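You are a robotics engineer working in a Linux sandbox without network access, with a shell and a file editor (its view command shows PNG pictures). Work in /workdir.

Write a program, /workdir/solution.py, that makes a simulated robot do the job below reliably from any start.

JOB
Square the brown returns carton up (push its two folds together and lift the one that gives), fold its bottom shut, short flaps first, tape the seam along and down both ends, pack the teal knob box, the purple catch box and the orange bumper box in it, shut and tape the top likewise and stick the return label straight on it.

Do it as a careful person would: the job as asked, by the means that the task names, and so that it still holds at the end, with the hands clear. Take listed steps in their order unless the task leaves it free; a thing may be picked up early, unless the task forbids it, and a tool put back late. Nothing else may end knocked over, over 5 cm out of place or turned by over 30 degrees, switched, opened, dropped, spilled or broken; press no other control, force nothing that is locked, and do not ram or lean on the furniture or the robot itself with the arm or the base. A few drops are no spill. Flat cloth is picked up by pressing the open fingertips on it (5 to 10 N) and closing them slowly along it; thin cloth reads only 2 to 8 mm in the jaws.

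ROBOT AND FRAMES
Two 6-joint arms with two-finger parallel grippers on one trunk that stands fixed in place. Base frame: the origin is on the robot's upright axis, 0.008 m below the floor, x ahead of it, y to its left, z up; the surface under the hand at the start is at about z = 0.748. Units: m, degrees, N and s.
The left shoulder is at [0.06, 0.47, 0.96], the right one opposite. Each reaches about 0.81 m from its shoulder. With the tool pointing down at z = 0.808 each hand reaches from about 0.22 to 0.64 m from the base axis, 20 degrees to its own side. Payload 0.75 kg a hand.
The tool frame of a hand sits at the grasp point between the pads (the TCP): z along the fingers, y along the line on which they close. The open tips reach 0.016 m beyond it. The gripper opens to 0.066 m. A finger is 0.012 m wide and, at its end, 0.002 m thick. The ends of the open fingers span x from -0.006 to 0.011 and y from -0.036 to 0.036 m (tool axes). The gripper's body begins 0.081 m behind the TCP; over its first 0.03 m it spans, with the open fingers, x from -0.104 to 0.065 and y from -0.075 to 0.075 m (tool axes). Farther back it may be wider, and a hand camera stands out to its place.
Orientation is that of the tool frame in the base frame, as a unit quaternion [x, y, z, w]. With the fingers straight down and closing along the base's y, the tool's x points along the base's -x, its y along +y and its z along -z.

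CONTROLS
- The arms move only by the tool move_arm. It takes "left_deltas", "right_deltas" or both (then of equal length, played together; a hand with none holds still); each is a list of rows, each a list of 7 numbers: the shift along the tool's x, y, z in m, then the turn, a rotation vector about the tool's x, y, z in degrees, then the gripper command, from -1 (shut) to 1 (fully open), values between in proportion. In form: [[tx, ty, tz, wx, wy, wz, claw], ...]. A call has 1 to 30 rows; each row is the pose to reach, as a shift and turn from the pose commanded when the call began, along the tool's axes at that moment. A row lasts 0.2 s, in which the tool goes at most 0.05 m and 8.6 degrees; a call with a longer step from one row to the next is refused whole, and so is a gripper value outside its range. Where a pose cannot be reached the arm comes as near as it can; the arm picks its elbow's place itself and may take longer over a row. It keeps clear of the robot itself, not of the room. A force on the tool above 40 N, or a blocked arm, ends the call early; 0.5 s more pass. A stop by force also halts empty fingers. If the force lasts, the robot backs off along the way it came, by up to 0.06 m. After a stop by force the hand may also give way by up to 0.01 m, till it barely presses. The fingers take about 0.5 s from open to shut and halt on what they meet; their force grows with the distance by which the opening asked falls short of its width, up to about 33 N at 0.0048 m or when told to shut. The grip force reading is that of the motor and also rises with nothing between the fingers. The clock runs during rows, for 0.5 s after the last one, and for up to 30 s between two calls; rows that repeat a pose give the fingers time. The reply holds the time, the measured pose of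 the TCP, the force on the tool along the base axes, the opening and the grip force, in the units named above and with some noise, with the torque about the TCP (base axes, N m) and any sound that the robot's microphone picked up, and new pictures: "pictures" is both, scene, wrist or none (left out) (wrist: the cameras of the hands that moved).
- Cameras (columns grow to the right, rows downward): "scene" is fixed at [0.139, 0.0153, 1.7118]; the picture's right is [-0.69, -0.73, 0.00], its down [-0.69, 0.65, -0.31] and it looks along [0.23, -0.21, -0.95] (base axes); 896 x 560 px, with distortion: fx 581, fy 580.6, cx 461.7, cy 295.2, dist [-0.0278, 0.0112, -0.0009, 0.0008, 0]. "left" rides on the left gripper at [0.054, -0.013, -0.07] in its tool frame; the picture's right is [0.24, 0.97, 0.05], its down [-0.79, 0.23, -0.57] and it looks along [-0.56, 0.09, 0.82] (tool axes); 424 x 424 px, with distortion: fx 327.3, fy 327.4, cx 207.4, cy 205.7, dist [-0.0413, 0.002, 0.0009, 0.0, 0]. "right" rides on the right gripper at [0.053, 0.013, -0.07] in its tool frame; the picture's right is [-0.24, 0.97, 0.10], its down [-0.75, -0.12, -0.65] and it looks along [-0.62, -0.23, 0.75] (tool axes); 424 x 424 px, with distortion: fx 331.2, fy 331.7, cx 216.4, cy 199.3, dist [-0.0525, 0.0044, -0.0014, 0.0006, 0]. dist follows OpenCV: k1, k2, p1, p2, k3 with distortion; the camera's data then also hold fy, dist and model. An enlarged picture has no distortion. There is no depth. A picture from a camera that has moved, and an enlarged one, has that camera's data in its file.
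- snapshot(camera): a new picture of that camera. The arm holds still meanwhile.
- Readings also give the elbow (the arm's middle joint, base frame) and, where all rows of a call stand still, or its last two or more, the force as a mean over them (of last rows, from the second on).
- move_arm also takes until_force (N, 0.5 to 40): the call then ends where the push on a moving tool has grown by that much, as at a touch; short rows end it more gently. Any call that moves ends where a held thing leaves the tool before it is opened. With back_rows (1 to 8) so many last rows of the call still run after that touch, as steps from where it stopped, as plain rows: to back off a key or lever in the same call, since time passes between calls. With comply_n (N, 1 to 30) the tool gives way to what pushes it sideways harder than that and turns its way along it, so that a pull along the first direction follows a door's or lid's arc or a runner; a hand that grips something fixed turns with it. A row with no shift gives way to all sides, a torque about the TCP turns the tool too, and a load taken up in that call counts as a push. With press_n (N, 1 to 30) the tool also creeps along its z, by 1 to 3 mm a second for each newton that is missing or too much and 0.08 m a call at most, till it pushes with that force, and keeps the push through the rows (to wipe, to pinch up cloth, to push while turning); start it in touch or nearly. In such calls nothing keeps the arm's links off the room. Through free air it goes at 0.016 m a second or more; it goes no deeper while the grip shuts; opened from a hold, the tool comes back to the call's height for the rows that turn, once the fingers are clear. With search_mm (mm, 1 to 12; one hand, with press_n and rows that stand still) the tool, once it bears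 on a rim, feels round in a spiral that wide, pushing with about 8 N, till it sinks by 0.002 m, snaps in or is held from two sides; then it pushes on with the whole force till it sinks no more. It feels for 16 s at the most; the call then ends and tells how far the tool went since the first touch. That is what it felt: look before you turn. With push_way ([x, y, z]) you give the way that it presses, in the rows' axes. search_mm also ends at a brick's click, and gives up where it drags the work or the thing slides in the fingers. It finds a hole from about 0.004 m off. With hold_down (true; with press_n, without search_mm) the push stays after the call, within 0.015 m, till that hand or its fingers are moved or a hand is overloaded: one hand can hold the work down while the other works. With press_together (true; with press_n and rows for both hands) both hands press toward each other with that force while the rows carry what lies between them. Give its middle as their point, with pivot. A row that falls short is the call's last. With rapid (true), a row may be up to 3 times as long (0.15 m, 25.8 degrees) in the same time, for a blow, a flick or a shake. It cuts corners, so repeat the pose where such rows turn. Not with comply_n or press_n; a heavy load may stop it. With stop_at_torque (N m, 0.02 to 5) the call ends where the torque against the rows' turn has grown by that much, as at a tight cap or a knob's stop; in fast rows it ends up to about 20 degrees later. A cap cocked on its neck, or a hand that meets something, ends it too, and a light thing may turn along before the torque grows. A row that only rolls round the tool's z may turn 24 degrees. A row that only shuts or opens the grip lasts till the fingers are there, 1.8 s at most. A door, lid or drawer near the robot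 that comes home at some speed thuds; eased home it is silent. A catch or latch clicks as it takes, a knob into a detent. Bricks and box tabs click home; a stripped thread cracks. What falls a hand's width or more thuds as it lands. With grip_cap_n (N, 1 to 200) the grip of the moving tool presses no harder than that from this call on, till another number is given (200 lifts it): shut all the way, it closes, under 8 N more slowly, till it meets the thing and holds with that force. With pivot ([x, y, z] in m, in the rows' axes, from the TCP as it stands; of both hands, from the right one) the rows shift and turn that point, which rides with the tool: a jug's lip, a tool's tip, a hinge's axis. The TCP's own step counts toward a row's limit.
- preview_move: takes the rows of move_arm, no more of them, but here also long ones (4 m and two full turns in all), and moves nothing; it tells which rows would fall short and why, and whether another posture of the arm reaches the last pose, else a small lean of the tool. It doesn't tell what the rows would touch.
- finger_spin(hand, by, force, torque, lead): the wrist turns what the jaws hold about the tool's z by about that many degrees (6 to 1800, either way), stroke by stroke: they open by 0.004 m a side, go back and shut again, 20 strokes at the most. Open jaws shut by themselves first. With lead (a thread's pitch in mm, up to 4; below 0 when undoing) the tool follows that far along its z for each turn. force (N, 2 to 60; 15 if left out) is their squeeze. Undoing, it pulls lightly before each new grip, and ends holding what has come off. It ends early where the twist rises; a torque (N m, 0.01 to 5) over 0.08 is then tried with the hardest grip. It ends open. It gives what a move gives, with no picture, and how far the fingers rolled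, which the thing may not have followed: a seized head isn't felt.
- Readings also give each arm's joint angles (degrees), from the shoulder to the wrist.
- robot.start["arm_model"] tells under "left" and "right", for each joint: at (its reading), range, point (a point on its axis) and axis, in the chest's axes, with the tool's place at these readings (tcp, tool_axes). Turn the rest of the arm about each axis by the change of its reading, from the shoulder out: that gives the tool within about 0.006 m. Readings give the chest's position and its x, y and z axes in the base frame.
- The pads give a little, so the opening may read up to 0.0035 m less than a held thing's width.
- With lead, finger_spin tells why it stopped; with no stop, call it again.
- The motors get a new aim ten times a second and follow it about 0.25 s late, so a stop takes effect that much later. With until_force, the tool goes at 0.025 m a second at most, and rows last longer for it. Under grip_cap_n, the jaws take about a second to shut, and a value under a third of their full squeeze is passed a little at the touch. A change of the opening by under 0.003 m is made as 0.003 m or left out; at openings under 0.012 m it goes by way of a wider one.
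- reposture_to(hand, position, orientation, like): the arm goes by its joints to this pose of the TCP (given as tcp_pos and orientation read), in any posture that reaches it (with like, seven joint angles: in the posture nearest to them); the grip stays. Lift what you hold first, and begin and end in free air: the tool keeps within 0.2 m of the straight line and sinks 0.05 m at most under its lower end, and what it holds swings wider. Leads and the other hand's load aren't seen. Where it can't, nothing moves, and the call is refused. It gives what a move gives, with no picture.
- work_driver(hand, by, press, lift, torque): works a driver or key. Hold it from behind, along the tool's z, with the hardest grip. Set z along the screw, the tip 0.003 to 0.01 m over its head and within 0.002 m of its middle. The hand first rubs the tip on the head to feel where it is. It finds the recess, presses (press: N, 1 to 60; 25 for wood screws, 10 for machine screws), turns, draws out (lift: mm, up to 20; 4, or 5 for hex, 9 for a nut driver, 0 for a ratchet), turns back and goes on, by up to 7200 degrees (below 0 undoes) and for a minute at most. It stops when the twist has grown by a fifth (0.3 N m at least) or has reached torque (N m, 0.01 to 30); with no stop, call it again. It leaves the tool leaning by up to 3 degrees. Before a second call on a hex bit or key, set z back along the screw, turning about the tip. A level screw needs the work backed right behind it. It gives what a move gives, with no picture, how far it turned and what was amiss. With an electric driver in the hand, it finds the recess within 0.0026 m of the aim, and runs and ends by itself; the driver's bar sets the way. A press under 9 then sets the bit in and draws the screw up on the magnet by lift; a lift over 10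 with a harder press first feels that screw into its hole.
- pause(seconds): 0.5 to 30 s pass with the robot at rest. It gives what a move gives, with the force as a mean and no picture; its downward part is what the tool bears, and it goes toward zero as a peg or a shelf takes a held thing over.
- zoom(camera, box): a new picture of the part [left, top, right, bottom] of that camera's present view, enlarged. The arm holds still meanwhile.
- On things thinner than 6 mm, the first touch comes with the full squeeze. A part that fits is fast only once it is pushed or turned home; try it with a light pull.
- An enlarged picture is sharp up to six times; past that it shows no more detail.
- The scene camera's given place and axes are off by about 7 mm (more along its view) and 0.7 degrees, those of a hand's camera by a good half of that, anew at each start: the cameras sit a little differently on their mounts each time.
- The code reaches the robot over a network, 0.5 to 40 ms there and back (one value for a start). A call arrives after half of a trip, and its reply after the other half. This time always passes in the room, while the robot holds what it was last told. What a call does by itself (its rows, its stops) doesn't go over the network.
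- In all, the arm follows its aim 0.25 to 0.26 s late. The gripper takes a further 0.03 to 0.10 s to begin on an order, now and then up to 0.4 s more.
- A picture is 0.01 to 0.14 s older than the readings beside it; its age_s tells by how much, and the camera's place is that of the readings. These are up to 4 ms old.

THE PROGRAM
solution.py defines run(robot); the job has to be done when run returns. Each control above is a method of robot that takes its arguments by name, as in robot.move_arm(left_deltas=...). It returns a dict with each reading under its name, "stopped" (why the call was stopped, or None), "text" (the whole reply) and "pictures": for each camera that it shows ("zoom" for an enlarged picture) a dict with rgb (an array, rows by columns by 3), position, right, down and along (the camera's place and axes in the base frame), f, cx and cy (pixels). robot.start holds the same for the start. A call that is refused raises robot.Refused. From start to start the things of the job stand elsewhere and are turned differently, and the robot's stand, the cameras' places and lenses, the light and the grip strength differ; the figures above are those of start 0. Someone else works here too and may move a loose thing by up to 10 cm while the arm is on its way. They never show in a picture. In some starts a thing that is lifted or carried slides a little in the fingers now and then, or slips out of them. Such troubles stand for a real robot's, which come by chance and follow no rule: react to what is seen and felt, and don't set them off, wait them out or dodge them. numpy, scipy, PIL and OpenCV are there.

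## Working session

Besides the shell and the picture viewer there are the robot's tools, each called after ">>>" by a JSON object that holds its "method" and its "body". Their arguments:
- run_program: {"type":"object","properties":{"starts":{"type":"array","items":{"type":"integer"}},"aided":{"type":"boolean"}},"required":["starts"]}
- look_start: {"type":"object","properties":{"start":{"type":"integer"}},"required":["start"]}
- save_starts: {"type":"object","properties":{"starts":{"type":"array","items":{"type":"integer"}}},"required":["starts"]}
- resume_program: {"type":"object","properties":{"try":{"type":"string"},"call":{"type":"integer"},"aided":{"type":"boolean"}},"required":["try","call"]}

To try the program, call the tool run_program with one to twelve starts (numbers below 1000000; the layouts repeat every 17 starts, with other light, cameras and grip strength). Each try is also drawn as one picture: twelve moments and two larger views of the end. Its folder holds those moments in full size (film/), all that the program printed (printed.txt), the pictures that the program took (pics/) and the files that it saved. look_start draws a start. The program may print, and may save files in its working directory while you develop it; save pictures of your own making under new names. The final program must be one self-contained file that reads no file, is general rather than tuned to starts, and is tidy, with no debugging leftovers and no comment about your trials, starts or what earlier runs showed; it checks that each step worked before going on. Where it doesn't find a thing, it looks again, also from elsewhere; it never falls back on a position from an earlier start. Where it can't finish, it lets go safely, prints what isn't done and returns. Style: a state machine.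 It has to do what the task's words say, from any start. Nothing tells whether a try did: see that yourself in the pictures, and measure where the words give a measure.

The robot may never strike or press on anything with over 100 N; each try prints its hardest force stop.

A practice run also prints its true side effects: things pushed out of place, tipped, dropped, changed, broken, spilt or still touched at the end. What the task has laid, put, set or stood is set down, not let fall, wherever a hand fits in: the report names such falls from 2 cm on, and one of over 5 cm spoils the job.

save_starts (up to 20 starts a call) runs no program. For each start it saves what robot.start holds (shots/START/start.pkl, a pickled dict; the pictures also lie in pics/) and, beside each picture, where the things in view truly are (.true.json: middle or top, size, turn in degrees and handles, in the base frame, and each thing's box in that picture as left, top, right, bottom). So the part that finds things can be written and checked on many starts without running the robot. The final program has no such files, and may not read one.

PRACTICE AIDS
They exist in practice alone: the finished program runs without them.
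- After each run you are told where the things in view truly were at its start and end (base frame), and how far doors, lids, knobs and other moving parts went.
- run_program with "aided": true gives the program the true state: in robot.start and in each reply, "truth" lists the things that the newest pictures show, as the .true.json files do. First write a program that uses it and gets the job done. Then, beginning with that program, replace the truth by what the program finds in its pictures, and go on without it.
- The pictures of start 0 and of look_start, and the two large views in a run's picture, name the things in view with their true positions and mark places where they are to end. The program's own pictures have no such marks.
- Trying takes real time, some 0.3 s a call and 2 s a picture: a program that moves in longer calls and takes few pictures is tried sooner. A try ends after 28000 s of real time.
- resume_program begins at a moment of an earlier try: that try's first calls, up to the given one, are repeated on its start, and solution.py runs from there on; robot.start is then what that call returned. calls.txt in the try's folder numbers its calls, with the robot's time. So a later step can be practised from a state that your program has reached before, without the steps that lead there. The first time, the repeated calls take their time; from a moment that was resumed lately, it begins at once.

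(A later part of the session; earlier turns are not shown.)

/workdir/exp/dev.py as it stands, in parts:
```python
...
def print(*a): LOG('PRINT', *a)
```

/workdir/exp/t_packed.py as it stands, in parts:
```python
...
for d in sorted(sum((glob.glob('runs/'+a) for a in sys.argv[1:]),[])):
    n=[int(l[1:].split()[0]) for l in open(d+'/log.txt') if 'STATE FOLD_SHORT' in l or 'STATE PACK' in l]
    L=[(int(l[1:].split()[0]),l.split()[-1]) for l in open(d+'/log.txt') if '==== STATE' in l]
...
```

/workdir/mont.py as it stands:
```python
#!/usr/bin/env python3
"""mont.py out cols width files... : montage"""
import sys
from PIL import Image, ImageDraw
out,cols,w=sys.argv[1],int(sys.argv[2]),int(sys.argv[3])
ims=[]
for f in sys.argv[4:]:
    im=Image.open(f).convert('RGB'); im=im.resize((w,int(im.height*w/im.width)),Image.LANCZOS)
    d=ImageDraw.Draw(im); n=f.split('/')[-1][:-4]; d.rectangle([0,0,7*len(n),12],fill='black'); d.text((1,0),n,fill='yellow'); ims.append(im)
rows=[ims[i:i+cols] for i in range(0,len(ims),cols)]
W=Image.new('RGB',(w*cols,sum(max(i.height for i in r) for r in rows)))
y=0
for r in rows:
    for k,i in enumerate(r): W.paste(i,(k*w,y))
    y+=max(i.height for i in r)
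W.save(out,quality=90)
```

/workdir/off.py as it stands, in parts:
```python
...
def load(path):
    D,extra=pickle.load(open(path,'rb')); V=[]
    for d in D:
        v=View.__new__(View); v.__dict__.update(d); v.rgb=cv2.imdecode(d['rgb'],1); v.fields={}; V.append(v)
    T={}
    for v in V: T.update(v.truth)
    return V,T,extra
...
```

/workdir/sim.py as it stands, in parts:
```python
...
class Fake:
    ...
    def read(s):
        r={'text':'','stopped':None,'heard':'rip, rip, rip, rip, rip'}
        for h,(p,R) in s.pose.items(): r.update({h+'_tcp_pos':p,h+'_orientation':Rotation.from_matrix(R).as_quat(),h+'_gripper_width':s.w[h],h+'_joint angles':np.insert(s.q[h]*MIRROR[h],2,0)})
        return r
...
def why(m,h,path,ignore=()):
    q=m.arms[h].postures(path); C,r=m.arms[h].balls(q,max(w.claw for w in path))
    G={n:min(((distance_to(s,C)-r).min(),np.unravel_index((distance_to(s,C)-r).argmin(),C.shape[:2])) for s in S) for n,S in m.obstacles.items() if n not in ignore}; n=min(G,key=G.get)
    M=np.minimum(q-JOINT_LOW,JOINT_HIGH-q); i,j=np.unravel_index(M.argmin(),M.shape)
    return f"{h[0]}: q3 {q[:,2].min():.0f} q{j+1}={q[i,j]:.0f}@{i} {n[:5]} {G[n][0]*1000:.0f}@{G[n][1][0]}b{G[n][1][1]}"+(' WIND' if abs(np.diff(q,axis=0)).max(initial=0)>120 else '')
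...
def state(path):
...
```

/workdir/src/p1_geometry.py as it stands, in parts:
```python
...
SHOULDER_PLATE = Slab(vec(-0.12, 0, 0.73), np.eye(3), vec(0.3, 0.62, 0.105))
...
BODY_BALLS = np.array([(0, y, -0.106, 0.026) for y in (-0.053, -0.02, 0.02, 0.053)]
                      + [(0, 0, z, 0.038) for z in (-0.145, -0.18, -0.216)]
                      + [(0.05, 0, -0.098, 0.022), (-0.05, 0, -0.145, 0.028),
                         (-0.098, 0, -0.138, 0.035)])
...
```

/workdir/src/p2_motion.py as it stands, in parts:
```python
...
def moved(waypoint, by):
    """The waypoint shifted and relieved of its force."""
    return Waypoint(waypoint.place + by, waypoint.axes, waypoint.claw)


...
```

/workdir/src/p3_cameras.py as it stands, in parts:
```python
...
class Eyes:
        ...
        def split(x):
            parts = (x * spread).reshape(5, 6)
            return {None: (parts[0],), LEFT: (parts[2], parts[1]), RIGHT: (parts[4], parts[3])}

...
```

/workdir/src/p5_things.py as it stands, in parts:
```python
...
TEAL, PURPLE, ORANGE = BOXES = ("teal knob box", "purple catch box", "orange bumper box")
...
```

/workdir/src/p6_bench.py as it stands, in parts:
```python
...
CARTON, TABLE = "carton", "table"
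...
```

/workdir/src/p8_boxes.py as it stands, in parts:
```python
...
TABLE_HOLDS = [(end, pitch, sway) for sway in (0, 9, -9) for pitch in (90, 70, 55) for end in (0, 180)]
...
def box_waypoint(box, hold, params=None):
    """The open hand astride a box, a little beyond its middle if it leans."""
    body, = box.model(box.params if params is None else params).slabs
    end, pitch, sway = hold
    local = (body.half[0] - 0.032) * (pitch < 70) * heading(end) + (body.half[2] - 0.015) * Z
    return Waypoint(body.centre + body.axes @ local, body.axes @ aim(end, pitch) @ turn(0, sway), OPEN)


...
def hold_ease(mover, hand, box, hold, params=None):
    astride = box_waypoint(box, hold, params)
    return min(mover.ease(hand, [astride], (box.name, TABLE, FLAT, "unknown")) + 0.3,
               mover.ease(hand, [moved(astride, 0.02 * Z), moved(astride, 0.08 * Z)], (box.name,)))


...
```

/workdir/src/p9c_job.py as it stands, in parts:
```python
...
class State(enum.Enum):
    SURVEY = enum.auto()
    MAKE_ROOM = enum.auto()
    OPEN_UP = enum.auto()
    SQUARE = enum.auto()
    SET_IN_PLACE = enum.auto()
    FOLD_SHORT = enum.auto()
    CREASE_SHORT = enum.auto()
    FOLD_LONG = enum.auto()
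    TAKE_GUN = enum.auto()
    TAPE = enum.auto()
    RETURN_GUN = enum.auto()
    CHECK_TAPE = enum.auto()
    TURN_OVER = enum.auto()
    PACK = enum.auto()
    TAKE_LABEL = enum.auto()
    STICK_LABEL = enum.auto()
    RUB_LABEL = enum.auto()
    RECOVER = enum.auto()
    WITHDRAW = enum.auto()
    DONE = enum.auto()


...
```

View /workdir/v/a.jpg

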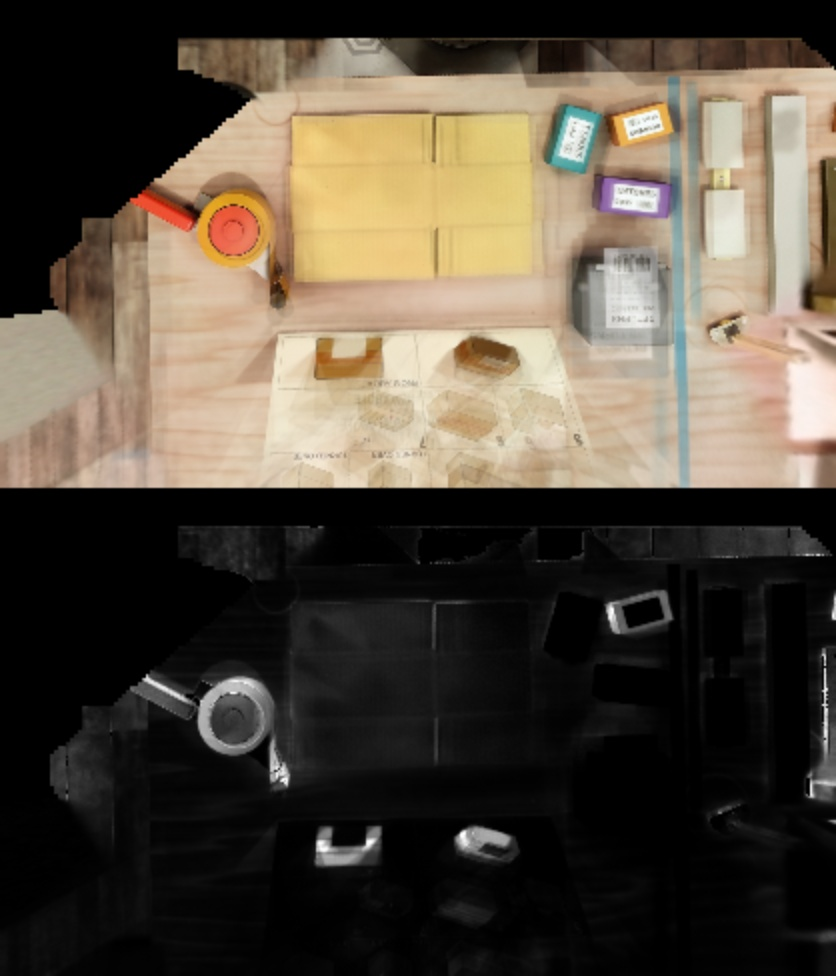

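```bash
cd /workdir && python3 - <<'E'
import subprocess,cv2,numpy as np,glob,re
ims=[]
for r in ('092_234','092_215'):
    L=open('runs/'+r.replace('_','_start')+'/log.txt').read().split('STICK_LABEL')[1].split('\n')
    t=[int(l[1:].split()[0]) for l in L if '] T ' in l]; c=[int(l[1:].split()[0]) for l in L if '] label ' in l]
    for p in subprocess.check_output(['./PIC',r,*map(str,(t[0],t[1],c[1]-2))]).decode().split():
        im=cv2.imread(p); h,w=im.shape[:2]; ims.append(cv2.resize(im[h//2-h*3//10:h//2+h*3//10,w//2-h*4//10:w//2+h*4//10],(480,360)))
cv2.imwrite('v/a.jpg',np.vstack([np.hstack(ims[i:i+3]) for i in (0,3)]))
for d in sorted(glob.glob('runs/09[02]*')+glob.glob('runs/089*')):
    s=open(d+'/log.txt').read()
    if 'STICK_LABEL' in s:
        L=s.split('STICK_LABEL')[1].split('\n'); print(d[5:],*[re.sub(r'^\S+ \S+ (T|label) ','',l).split(' |')[0].replace('0.0','.0') for l in L if '] T ' in l or '] label ' in l][:4],sep='; ')
E
```

```text
089_start204; (.006 .010 -3 .005 17 4) 0.457; [2,-2,4] [0,2,6]; [2,-2,4] [-2,2,2]; (-.014 -.002 3 0 0 0) 0.385
089_start210; (-.005 .002 0.386 .001 16 4) 0.605; [3,0,0] [-1,-2,-4]; [3,0,0] [-1,1,1]; (.004 .006 -0.735 0 0 0) 0.512
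089_start215; (-.003 .003 -1.373 .001 16 5) 0.537; [0,0,0] [-1,0,-1]; [0,1,0] [-1,1,1]; (-.003 .005 -.063 0 0 0) 0.553
090_start216; (-.002 .001 0.651 .003 17 3) 0.654; [-1,-2,2] [-1,-1,-2]; [0,-2,2] [-1,1,2]; (-.000 .007 -1.230 0 0 0) 0.779
090_start231; (-.004 -.001 -.081 .005 17 4) 0.677; [-1,0,0] [-1,0,0]; [-1,0,-1] [-1,1,1]; (.001 .007 -0.680 0 0 0) 0.649
092_start209; (-.003 .004 0.292 .005 15 4) 0.632; [-3,0,1] [0,-1,-1]; [-3,0,-1] [-1,1,2]; (.001 .008 -1.398 0 0 0) 0.556
092_start211; (-.003 -.000 0.838 .002 16 4) 0.697; [-1,-1,1] [0,-1,-1]; [-1,-1,0] [0,0,2]; (.001 .005 -1.382 0 0 0) 0.625
092_start215; (.002 .002 -1.464 .002 16 5) 0.533; [-2,-2,1] [1,1,5]; [-1,-2,1] [0,2,2]; (-.005 .004 -0.918 0 0 0) 0.609
092_start220; (-.004 .001 -0.694 .004 16 3) 0.659; [-3,-3,3] [1,3,6]; [-3,-3,3] [0,1,2]; (-.001 .005 -0.772 0 0 0) 0.773
092_start234; (.000 -.001 0.221 .003 16 4) 0.653; [-5,-4,4] [2,1,6]; [-5,-4,4] [-1,2,3]; (.001 .019 -7 0 0 0) 0.675
092_start239; (.001 .002 -0.791 .002 17 2) 0.634; [1,-1,4] [1,1,5]; [0,-1,4] [-1,2,2]; (.002 .005 -1.903 0 0 0) 0.504
092_start241; (-.001 -.002 0.209 .000 17 4) 0.594; [-1,-1,1] [0,0,0]; [-1,0,1] [-1,0,2]; (-.001 .006 -2 0 0 0) 0.579
092_start242; (-.004 .001 -1.336 .002 16 5) 0.616; [-2,0,1] [-1,0,0]; [-1,0,1] [-2,1,1]; (.001 .005 -1.664 0 0 0) 0.6
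092_start246; (-.001 -.002 -1.680 .002 16 4) 0.632; [-1,0,1] [0,1,-2]; [-1,0,0] [-2,0,1]; (.001 .009 -1.177 0 0 0) 0.556
```

View /workdir/v/a.jpg

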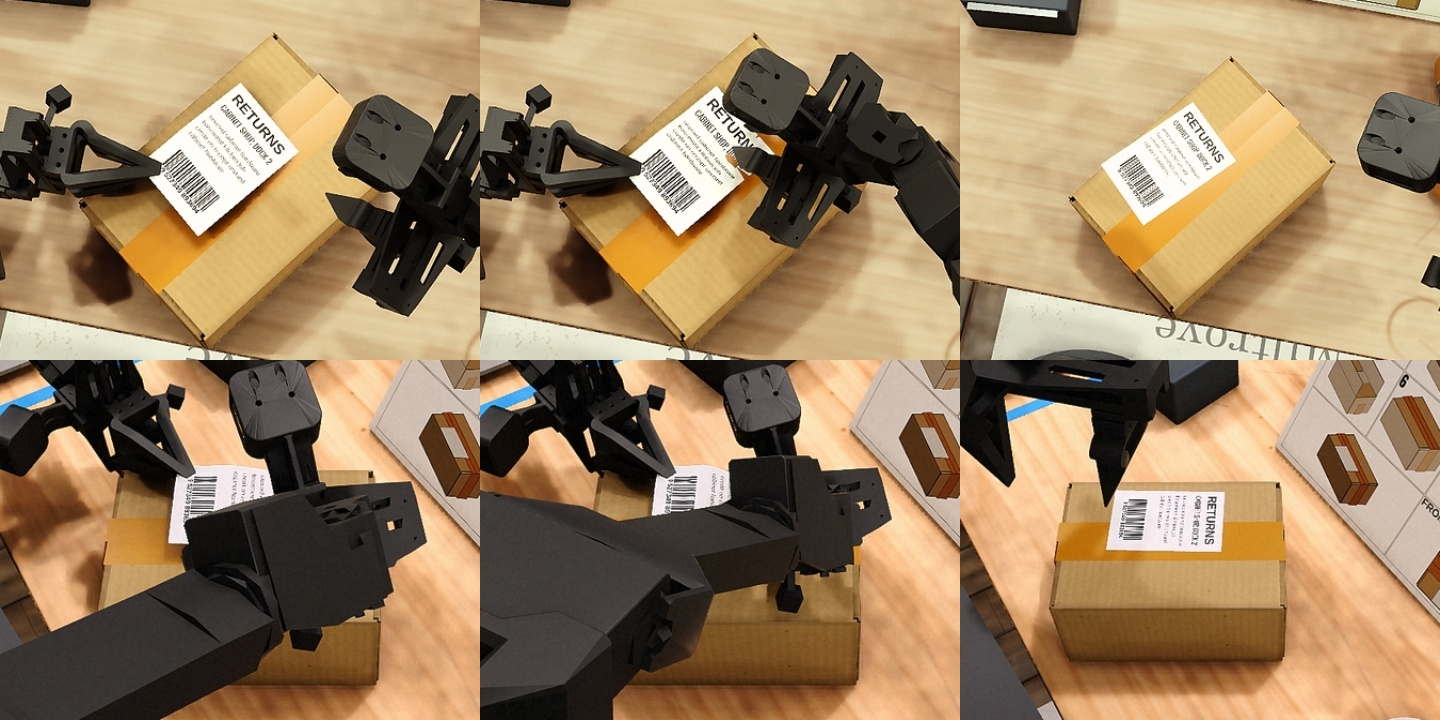

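```bash
cd /workdir && W=140 ./F 236 28 50 | grep -v calib; W=140 ./F 236 194 204; grep -n "orange\|shift\|spot" runs/092_start236/log.txt | cut -c1-150 | sed -n 2,22p;  W=140 ./F 236 440 476; W=200 ./F 234 362 374; W=200 ./F 211 520 546
```

```text
28 find flat carton (.354 -.215 -89 .730 1.000) .418 | [.355 -.208 .735] -88
28 find tape gun (.380 -.573 33 .730 1.000) .488 | [.386 -.567 .762] 34
28 find return label (.476 .018 .653 .730 1.000) .597 | [.474 .025 .808] -88
28 find leaflet (.564 -.287 .769 .730 1.000) .471
28 find teal knob box (.283 -.065 173 .730 .989) .663 | [.283 -.061 .751] -6
28 find purple catch box (.353 .065 121 .730 .992) .727 | [.351 .071 .75] 122
28 find orange bumper box (.233 .031 102 .730 .991) .632 | [.232 .035 .748] 102
28 edge .203
28 == MAKE_ROOM
28 drag (-.015 .003)
28 shift teal knob box (.225 -.315 -90 0 0) .776 ['right']
32 find teal knob box (.284 -.066 173 .730 .989) .731 | [.283 -.061 .751] -6
39 T [0,1,0] [1,1,3] | LW=2 [.355 -.209 .739] y-88 t2
44 find flat carton (.356 -.213 -90 .730 1.000) .262 | [.354 -.208 .738] -89
45 == OPEN_UP
49 find flat carton (.340 -.217 -88 .730 1.000) .355 | [.343 -.208 .735] -88

197 == TAPE
201 carton (.359 -.155 -35 .730 91 94 46 95 48) .307 | BB=46 FB=46 LB=90 LW=91 RB=94 [.317 -.214 .86] y-34
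202 FAIL tape_seam<tape ('the long flaps do not go down')
203 T | BB=70 FB=61 LB=90 LW=91 RB=94 [.324 -.196 .86] y-36
203 == RECOVER

13:[28 46] shift teal knob box (0.225 -0.315 -90 0 0) 0.776 ['right']
35:[78 174] spot (0.360 -0.170 -35) 0.61
37:[78 174] spot (0.360 -0.170 -35) 0.411
174:[346 667] spot (0.375 -0.200 -80) 0.53
175:[346 667] shift purple catch box (-0.060 0.045 60 0 0) 0.256 ['left']
192:[395 766] spot (0.375 -0.170 -36) 0.61
204:[432 839] shift purple catch box (0.030 -0.030 30 0 0) 0.636 ['left']
213:[469 912] shift orange bumper box (0.030 0.000 0 0 0) 0.975 ['left']
214:[474 926] find orange bumper box (0.232 0.022 98 0.730 0.991) 0.513 | [0.231, 0.025, 0.748] 98.0
215:[474 926] FAIL pick_box<shift_box<pack_box<pack Setback("the orange bumper box has come to lie out of the left hand's reach")
217:[475 926] PRINT Setback in PACK: the orange bumper box has come to lie out of the left hand's reach
222:[486 941] shift orange bumper box (0.030 0.000 0 0 0) 0.854 ['left']
223:[490 955] find orange bumper box (0.232 0.022 98 0.730 0.991) 0.52 | [0.231, 0.025, 0.748] 98.0
224:[490 955] FAIL pick_box<shift_box<pack_box<pack Setback("the orange bumper box has come to lie out of the left hand's reach")
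226:[491 955] PRINT Setback in PACK: the orange bumper box has come to lie out of the left hand's reach
231:[502 969] shift orange bumper box (0.030 0.000 0 0 0) 0.887 ['left']
232:[506 983] find orange bumper box (0.232 0.022 98 0.730 0.991) 0.526 | [0.231, 0.025, 0.748] 98.0
233:[506 983] FAIL pick_box<shift_box<pack_box<pack Setback("the orange bumper box has come to lie out of the left hand's reach")
235:[507 983] PRINT Setback in PACK: the orange bumper box has come to lie out of the left hand's reach
240:[518 997] shift orange bumper box (0.030 0.000 0 0 0) 0.889 ['left']
241:[522 1012] find orange bumper box (0.232 0.022 98 0.730 0.991) 0.521 | [0.231, 0.025, 0.748] 98.0
443 T [-1,1,-1] [-1,1,-2] | FB=90 LB=90 LW=91 [.42 -.103 .786] y-35
450 find purple catch box (.322 .082 211 .730 .992) .722 | [.321 .087 .75] -148
457 carton (.375 -.170 -37 .730 89 -.505 .513 .585 .476) .298 | FB=90 LB=90 LW=91 [.42 -.103 .786] y-35
460 carton (.373 -.171 -37 .730 89 .042 1.622 1.109 1.004) .332 | BB=90 FB=90 LB=90 LW=91 [.42 -.103 .786] y-35
464 carton (.374 -.171 -37 .730 89 -.239 .576 1.143 .977) .334 | BB=90 FB=90 LB=90 LW=91 RB=90 [.42 -.103 .786] y-35
466 T [-1,-2,-1] [0,2,2] | BB=90 FB=90 LB=90 LW=91 RB=90 [.42 -.103 .786] y-35
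469 == PACK
469 shift orange bumper box (.030 .000 0 0 0) .975 ['left']
474 find orange bumper box (.232 .022 98 .730 .991) .513 | [.231 .025 .748] 98
474 FAIL pick_box<shift_box<pack_box<pack ("the orange bumper box has come to lie out of the left hand's reach")
475 T | BB=90 FB=90 LB=90 LW=91 [.422 -.104 .786] y-36
475 == RECOVER

364 carton (.413 -.171 -39 .737 91 -.277 .939 -.068 -.363) .302 | LB=92 LW=90 [.46 -.11 .79] y-39
364 == SET_IN_PLACE
364 == PACK
364 shift orange bumper box (.075 -.060 -60 0 0) .653 ['left']
368 find orange bumper box (.360 .059 176 .737 1.051) .707 | [.361 .058 .754] 176
372 FAIL go<lift<pick_box<shift_box<clear_boxes<pack_box<pack ('the move was stopped: stopped in row 5 (left hand): the held thing left the tool
373 T | BB=90 FB=90 LB=92 LW=90 [.46 -.11 .79] y-39
373 == RECOVER

521 T [0,0,-1] [5,-2,4] | BB=90 BT=2 FB=90 FT=2 LB=90 LT=34 LW=89 RT=88 [.482 -.11 .789] y-40
523 T [0,0,-1] [5,-2,5] | BB=90 BT=2 FB=90 FT=2 LB=90 LT=98 LW=89 RB=90 RT=88 [.482 -.11 .789] y-40
525 T [0,0,-1] [3,1,10] | BB=90 BT=2 FB=90 FT=2 LB=90 LT=50 LW=89 RT=88 [.482 -.11 .789] y-40
529 carton (.431 -.169 -40 .737 91 90 1.807 52 2) .363 | BT=2 FT=2 LB=90 LT=50 LW=89 [.482 -.11 .789] y-40
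529 == SET_IN_PLACE
529 == CREASE_SHORT
533 carton (.431 -.170 -40 .737 91 91 1.779 47 5) .312 | BB=90 BT=2 FB=90 FT=2 LB=90 LT=50 LW=89 RB=90 RT=88 [.482 -.11 .789] y-40
537 T [0,-1,0] [0,0,0] | BB=90 BT=2 FB=90 FT=2 LB=90 LT=155 LW=89 RB=90 RT=88 [.487 -.112 .789] y-40
543 carton (.435 -.172 -40 .737 91 89 1.913 85 4) .346 | BB=90 BT=2 FT=2 LB=90 LT=88 LW=89 RB=90 RT=88 [.487 -.112 .789] y-40
543 == SET_IN_PLACE
543 == FOLD_LONG
544   !! {'left hand out of reach approached as far as the arm can': "row 12 (row 12: the arm can't take that pose from this posture; short by .026 m and 6 degrees)"}
546 FAIL play_on<travel<approach<fold_flap<fold_long ('a move fell short')
```

```bash
cd /workdir && python3 mont.py v/a.jpg 4 400 $(./PIC 092_236 39 203 475) runs/092_start236/film/$(ls runs/092_start236/film | sed -n 8p); python3 - <<'E'
import pickle,glob,json,numpy as np
last=None
for f in sorted(glob.glob('runs/092_start236/look_*.pkl')):
    T={}
    for v in pickle.load(open(f,'rb'))[0]: T.update(v['truth'])
    t=T.get('orange bumper box')
    if t and (t['centre'],t['yaw'])!=last: last=t['centre'],t['yaw']; print(f[-18:],last)
    if t: seen=f
for l in open('runs/092_start211/kp.txt'):
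    r=json.loads(l)
    if r[0]=='left' and 538<=r[-1]<=565: print(r[-1],np.round(r[1]),np.round(r[2]))
E
grep -n "STATE\|shift" runs/092_start236/log.txt | sed -n 18,32p | cut -c1-60 | tr '\n' ';'; grep -h "out of reach" runs/09[02]*/log.txt | cut -c1-200
```

```text
ook_028_survey.pkl ([0.232, 0.035, 0.748], 102.0)
ook_450_purple.pkl ([0.231, 0.025, 0.748], 98.0)
540 [-44.   2.  83. -12.  75.  31.] [-44.   3.  83. -12.  76.  32.]
549 [-63.  21.  92. -52.   0.  45.] [-63.  23.  93. -92.   0.  85.]
550 [-63.  21.  92. -52.   0.  45.] [-63.  23.  93. -92.   0.  85.]
554 [-63.  13.  87.   3.  56. -11.] [-63.  15.  88.   3.  56. -12.]
558 [  0. -35. 125.  -1.  79.  -1.] [ -0. -35. 125.  -1.  79.  -2.]
80:[172 368] ==== STATE FOLD_LONG;88:[189 396] ==== STATE SET_IN_PLACE;89:[189 396] ==== STATE TAKE_GUN;91:[197 414] ==== STATE TAPE;96:[203 431] ==== STATE RECOVER;98:[211 440] ==== STATE TAPE;136:[270 537] ==== STATE RETURN_GUN;139:[277 552] ==== STATE CHECK_TAPE;149:[294 573] ==== STATE RECOVER;151:[304 584] ==== STATE CHECK_TAPE;152:[304 584] ==== STATE SET_IN_PLACE;153:[304 584] ==== STATE TAKE_GUN;155:[312 602] ==== STATE TAPE;168:[333 640] ==== STATE RETURN_GUN;170:[340 655] ==== STATE CHECK_TAPE;[638 1137]   !! {'left hand out of reach, approached as far as the arm can': "row 2 (row 2: the arm would meet the robot's body; short by 0.004 m and 0.0 degrees)"}
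[647 1142]   !! {'left hand out of reach, approached as far as the arm can': "row 3 (row 3: the arm would meet the robot's body; short by 0.008 m and 1.0 degrees)"}
[652 1146]   !! {'left hand out of reach, approached as far as the arm can': "row 3 (row 3: the arm would meet the robot's body; short by 0.008 m and 1.0 degrees)"}
[108 223]   !! {'left hand out of reach, approached as far as the arm can': "row 1 (row 1: the arm can't take that pose from this posture; short by 0.0 m and 4.0 degrees)"}
[332 620]   !! {'right hand out of reach, approached as far as the arm can': "row 22 (row 22: the arm can't take that pose from this posture; short by 0.017 m and 3.0 degrees)"}
[347 650]   !! {'right hand out of reach, approached as far as the arm can': 'row 23 (row 23: joint 4 at its end (1 is at the shoulder); short by 0.022 m and 5.0 degrees)'}
[289 579]   !! {'left hand out of reach, approached as far as the arm can': "row 15 (row 15: the arm can't take that pose from this posture; short by 0.011 m and 6.0 degrees)"}
[550 1052]   !! {'right hand out of reach, approached as far as the arm can': "row 11 (row 11: the arm can't take that pose from this posture; short by 0.004 m and 1.0 degrees)"}
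[310 595]   !! {'right hand out of reach, approached as far as the arm can': "row 20 (row 20: the arm can't take that pose from this posture; short by 0.029 m and 5.0 degrees)"}
[741 1412]   !! {'right hand out of reach, approached as far as the arm can': "row 11 (row 11: the arm can't take that pose from this posture; short by 0.004 m and 1.0 degrees)"}
[251 480]   !! {'right hand out of reach, approached as far as the arm can': "row 23 (row 23: the arm can't take that pose from this posture; short by 0.004 m and 1.0 degrees)"}
[110 226]   !! {'left hand out of reach, approached as far as the arm can': "row 1 (row 1: the arm can't take that pose from this posture; short by 0.0 m and 4.0 degrees)"}
[544 1041]   !! {'left hand out of reach, approached as far as the arm can': "row 12 (row 12: the arm can't take that pose from this posture; short by 0.026 m and 6.0 degrees)"}
[257 489]   !! {'right hand out of reach, approached as far as the arm can': "row 22 (row 22: the arm can't take that pose from this posture; short by 0.004 m and 1.0 degrees)"}
[290 552]   !! {'right hand out of reach, approached as far as the arm can': "row 4 (row 4: the arm can't take that pose from this posture; short by 0.019 m and 4.0 degrees)"}
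[684 1331]   !! {'left hand out of reach, approached as far as the arm can': "row 11 (row 11: the arm can't take that pose from this posture; short by 0.007 m and 5.0 degrees)"}
[237 449]   !! {'right hand out of reach, approached as far as the arm can': "row 20 (row 20: the arm can't take that pose from this posture; short by 0.027 m and 6.0 degrees)"}
[311 585]   !! {'right hand out of reach, approached as far as the arm can': "row 7 (row 7: the arm can't take that pose from this posture; short by 0.016 m and 4.0 degrees)"}
[258 472]   !! {'right hand out of reach, approached as far as the arm can': "row 8 (row 8: the arm can't take that pose from this posture; short by 0.015 m and 5.0 degrees)"}
[260 474]   !! {'right hand out of reach, approached as far as the arm can': "row 2 (row 2: the arm can't take that pose from this posture; short by 0.005 m and 2.0 degrees)"}
```

View /workdir/v/a.jpg

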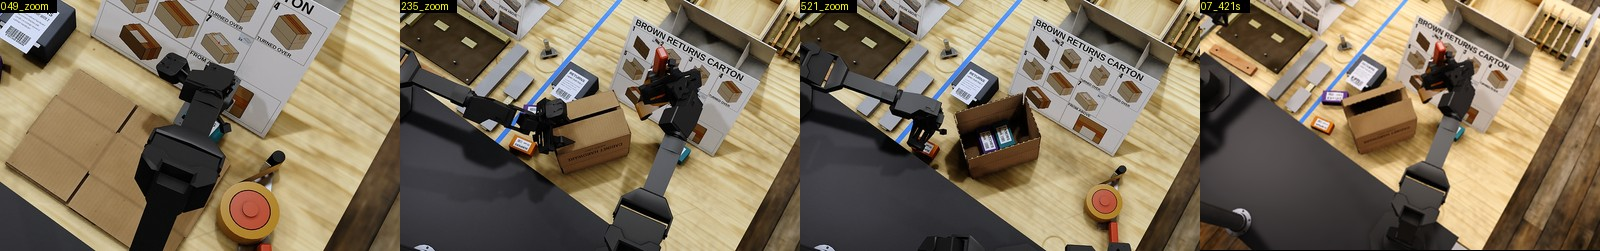

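```bash
cd /workdir && cat > /tmp/a.py <<'E'
exec(open('sim.py').read())
j=state('runs/092_start236/state_486.pkl'); m=j.mover; b=j.bench; box=b.things[ORANGE]
R=sorted(((hold_ease(m,h,box,hold),h,hold) for h in HANDS for hold in [(e,p,s) for e in (0,180) for p in (90,80,70,55,45) for s in (0,9,-9,16,-16)]),reverse=True)
for e,h,hold in R[:6]+[r for r in R if r[2] in TABLE_HOLDS][:5]:
    a=box_waypoint(box,hold); print(round(e,2),hold,why(m,h,[a],(ORANGE,TABLE,'unknown')),'|',why(m,h,[moved(a,.02*Z),moved(a,.08*Z)],(ORANGE,)))
print(SHOULDER_PLATE, BODY_BALLS)
E
python3 - < /tmp/a.py
```

```text
0.43 (0, 70, -16) r: q3 82 q2=46@0 carto 4@0b13 | r: q3 81 q2=44@0 shoul 7@0b2
0.35 (0, 80, -16) l: q3 69 q6=-158@0 shoul 5@0b3 | l: q3 67 q6=-160@1 shoul 5@0b2
0.35 (0, 80, -16) r: q3 73 q2=50@0 shoul 5@0b3 | r: q3 71 q2=47@0 shoul 5@0b2
0.34 (0, 70, -16) l: q3 54 q2=60@0 carto 4@0b13 | l: q3 52 q6=-165@1 shoul 7@0b2
0.26 (0, 90, -16) l: q3 81 q2=45@0 shoul 3@0b3 | l: q3 79 q6=-154@1 shoul 4@0b2
0.26 (0, 90, -16) r: q3 61 q2=55@0 shoul 3@0b3 | r: q3 58 q2=53@0 shoul 4@0b2
-0.18 (0, 70, -9) r: q3 88 q2=43@0 shoul -3@0b3 | r: q3 86 q2=40@0 shoul -3@0b3
-0.18 (0, 70, -9) l: q3 56 q6=-166@0 shoul -3@0b3 | l: q3 55 q6=-167@1 shoul -3@0b3
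-0.33 (180, 90, 9) l: q3 84 q2=43@0 shoul -7@0b7 | l: q3 82 q2=41@0 shoul -5@0b7
-0.33 (180, 90, 9) r: q3 66 q2=52@0 shoul -7@0b7 | r: q3 64 q2=50@0 shoul -5@0b7
-0.33 (0, 90, -9) r: q3 66 q2=52@0 shoul -7@0b3 | r: q3 64 q2=50@0 shoul -5@0b3
Slab(centre=array([-0.12,  0.  ,  0.73]), axes=array([[1., 0., 0.],
       [0., 1., 0.],
       [0., 0., 1.]]), half=array([0.3  , 0.62 , 0.105])) [[ 0.    -0.053 -0.106  0.026]
 [ 0.    -0.02  -0.106  0.026]
 [ 0.     0.02  -0.106  0.026]
 [ 0.     0.053 -0.106  0.026]
 [ 0.     0.    -0.145  0.038]
 [ 0.     0.    -0.18   0.038]
 [ 0.     0.    -0.216  0.038]
 [ 0.05   0.    -0.098  0.022]
 [-0.05   0.    -0.145  0.028]
 [-0.098  0.    -0.138  0.035]]
```

```bash
cd /workdir && cat TT | head -20; for d in runs/092*; do echo -n "${d#runs/092_start}: "; grep -E "rips|\] bare" $d/log.txt | sed -E 's/^\[([0-9]+) [0-9]+\] rips /r/; s/^\[([0-9]+) [0-9]+\] bare (\[[^]]*\]).*/\1\2/' | tr -d ' ' | tr '\n' ' '; echo; done; for s in 209 220 234 239 242 211; do grep -A3 "STATE CREASE_SHORT" runs/092_start$s/log.txt | grep -v "^--\|STATE" | sed -E 's/^\[([0-9]+) [0-9]+\] carton \(\S+ \S+ \S+ \S+ \S+ (\S+) \S+ (\S+) \S+\) \S+/\1 c \2 \3/; s/^\[[0-9]+ [0-9]+\] T \S+/T/; s/ [FBL][BW]=(9[01]|8[89])//g; s/ [BF]T=-?[0-9]+//g; s/ RB=90//; s/ \[0\..*//; s/ \|//' | tr '\n' ';'; echo; done
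```

```text
#!/usr/bin/env python3
# TT glob : one line per taping pass: stroke start>end (true roller mm; walls: up, seam: along), across, opening, rips
import re,glob,sys
for d in sorted(glob.glob('runs/'+sys.argv[1])):
    o=[];R=[]
    for l in open(d+'/log.txt'):
        if 'STATE TAPE' in l: o.append(f'\n{d[5:].replace("start","")}@{l[1:].split()[0]}')
        if m:=re.search(r'ROL (\S+) d (\S+) lean(\S+) \S+ w(\S+)',l): R.append((eval(m[1]),int(m[3]),m[4]))
        if 'snap' in l and '!!' in l: o.append('s')
        if m:=re.search(r'\] bare (\[.*?\])',l):
            if not o[-1].startswith('bare'): o.append('')
            o[-1]='bare'+m[1].replace(', ','')
        if (m:=re.search(r'\] rips (\d+)',l)) and len(R)>1:
            a,b=R[-2:]; wall=abs(a[0][0])>118; k=2*wall; o.append(f"{('FW' if a[0][0]>0 else 'NW') if wall else 'fs' if a[1]<25 else 'ns'} {a[0][k]}>{b[0][k]},{b[0][1]}{' w'+a[2] if wall else ''} r{m[1]};"); R=[]
    print(*o,end='')
209: r4 r2 r7 r3 290[] r5 r5 r7 r4 619[] 
211: r4 r2 r7 r1 r2 322[] r4 r5 r7 r3 667[] 
215: r2 r4 r7 r0 r1 298[] r4 r4 r8 r0 r3 647[] 
220: r4 r2 r7 r3 279[] r4 r3 r8 r2 662[] 
234: r4 r3 r6 r3 314[] r4 r3 r7 r3 675[3] 680[3] 685[] 
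236: r4 r4 r7 r3 283[3] 288[3] 293[3] r3 346[] 
239: r3 r4 r8 r2 297[] r3 r5 r7 r3 651[3,3] 656[3,3] 661[] 
241: r4 r4 r7 r3 274[] r4 r2 r8 r3 606[1] 611[1] 616[1] r5 667[] 
242: r3 r5 r7 r4 318[3] 323[3] 328[3] r1 r2 392[] r3 r5 r7 r1 r2 751[] 
246: r3 r5 r9 r1 r1 343[3] 348[3] 353[3] r3 402[] r1 r1 r4 r7 r1 r2 758[0,0] 763[0,0] 768[0,0] r5 818[] 
247: 
252: 
137 c 50 -0.120 RB=50;[139 283]   !! {'stopped': 'stopped in row 2 (right hand): the held thing left the tool; the commanded pose is now the measured one', 'stopped in row 2 (right hand)': 'the held thing left the tool; the commanded pose is now the measured one'};T [0,0,0] RB=165;168 c 99 47 LB=50 LW=87 RB=94;T [1,7,11] LB=156 RB=94;178 c 98 92 RB=94;443 c 51 -1.943 RT=51;T [3,5,15] RT=134;453 c 83 -1.907 RT=80;468 c 81 -1.445 RT=80;T [2,5,15] RT=134;478 c 83 -1.646 RT=81;499 c 84 48 LT=51 RT=81;T [2,5,14] LT=136 RT=81;509 c 83 84 LT=82 RT=81;
109 c 50 0.951 LW=87 RB=50;[111 232]   !! {'stopped': 'stopped in row 2 (right hand): the held thing left the tool; the commanded pose is now the measured one', 'stopped in row 2 (right hand)': 'the held thing left the tool; the commanded pose is now the measured one'};T [0,0,0] RB=163;140 c 98 49 LB=48 RB=93;T [1,6,12] LB=153 RB=93;150 c 95 88 RB=93;485 c 51 -1.279 RT=51;T [3,3,14] RT=135;495 c 82 -0.977 RT=81;510 c 82 -0.885 RT=81;[512 992]   !! {'stopped': 'stopped in row 2 (right hand): the held thing left the tool; the commanded pose is now the measured one', 'stopped in row 2 (right hand)': 'the held thing left the tool; the commanded pose is now the measured one'};T [0,0,0] RT=165;541 c 99 50 LT=50 RT=95;T [-1,11,12] LT=153 RT=95;551 c 97 88 LT=89 RT=95;
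136 c 50 0.149 RB=50;[138 299]   !! {'stopped': 'stopped in row 2 (right hand): the held thing left the tool; the commanded pose is now the measured one', 'stopped in row 2 (right hand)': 'the held thing left the tool; the commanded pose is now the measured one'};T [1,0,0] RB=164;167 c 94 49 LB=50 RB=94;T [6,15,35] LB=111 RB=94;177 c 95 67 LB=64 LW=87 RB=93;192 c 93 64 LB=64 LW=87 RB=93;[194 395]   !! {'stopped': 'stopped in row 2 (right hand): the held thing left the tool; the commanded pose is now the measured one', 'stopped in row 2 (right hand)': 'the held thing left the tool; the commanded pose is now the measured one'};T [0,0,0] LB=163 RB=93;524 c 51 -0.608 RT=51;T [5,-3,3] RT=163;534 c 94 -1.016 RT=94;555 c 94 52 LT=51 RT=93;[557 1101]   !! {'stopped': 'stopped in row 5 (right hand): the held thing left the tool; the commanded pose is now the measured one', 'stopped in row 5 (right hand)': 'the held thing left the tool; the commanded pose is now the measured one'};T [0,0,0] LT=164 RT=93;
142 c 50 -0.119 RB=50;T [5,-2,5] RB=159;152 c 97 -0.503 RB=93;173 c 97 45 LB=49 RB=93;[175 337]   !! {'stopped': 'stopped in row 2 (right hand): the held thing left the tool; the commanded pose is now the measured one', 'stopped in row 2 (right hand)': 'the held thing left the tool; the commanded pose is now the measured one'};T [-1,2,0] LB=160 RB=93;477 c 50 -0.898 RT=51;[479 963]   !! {'stopped': 'stopped in row 2 (right hand): the held thing left the tool; the commanded pose is now the measured one', 'stopped in row 2 (right hand)': 'the held thing left the tool; the commanded pose is now the measured one'};T [0,0,0] RT=163;508 c 96 47 LT=50 RT=94;[510 1020]   !! {'stopped': 'stopped in row 1 (right hand): the force on the tool passed its limit at 48 N (the readings are from after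 the stop); the commanded pose is now the measured one', 'stopped in row 1 (right hand)': 'the force on the tool passed its limit at 48 N (the readings are from after the stop); the commanded pose is now the measured one'};T [0,0,0] LT=108 RT=94;533 c 94 59 LT=63 RT=94;[535 1059]   !! {'stopped': 'stopped in row 2 (right hand): the held thing left the tool; the commanded pose is now the measured one', 'stopped in row 2 (right hand)': 'the held thing left the tool; the commanded pose is now the measured one'};T [0,0,0] LT=163 RT=94;
133 c 49 3 RB=51;[135 271]   !! {'stopped': 'stopped in row 3 (right hand): the held thing left the tool; the commanded pose is now the measured one', 'stopped in row 3 (right hand)': 'the held thing left the tool; the commanded pose is now the measured one'};T [0,0,0] RB=162;164 c 94 44 LB=49 RB=93;T [4,16,33] LB=111 RB=93;174 c 94 66 LB=64 RB=92;189 c 93 62 LB=64 RB=92;T [-2,3,2] LB=162 RB=92;199 c 94 83 LB=93 RB=92;585 c 50 -0.842 RT=51;T [5,-5,3] RT=162;595 c 94 -1.336 RT=94;616 c 93 47 LT=51 RT=94;T [3,3,12] LT=137 RT=94;626 c 95 83 LT=82 RT=94;
152 c 50 -0.703 LW=87 RB=50;[154 306]   !! {'stopped': 'stopped in row 2 (right hand): the held thing left the tool; the commanded pose is now the measured one', 'stopped in row 2 (right hand)': 'the held thing left the tool; the commanded pose is now the measured one'};T [1,-1,0] RB=163;183 c 95 45 LB=49 RB=93;T [7,13,35] LB=108 RB=93;193 c 95 71 LB=70 RB=93;502 c 48 1.731 RT=50;T [11,0,15] RT=153;512 c 88 -0.655 RT=88;533 c 91 47 LT=50 RT=88;[535 1024]   !! {'stopped': 'stopped in row 3 (right hand): the held thing left the tool; the commanded pose is now the measured one', 'stopped in row 3 (right hand)': 'the held thing left the tool; the commanded pose is now the measured one'};T [0,0,0] LT=155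 RT=88;
```

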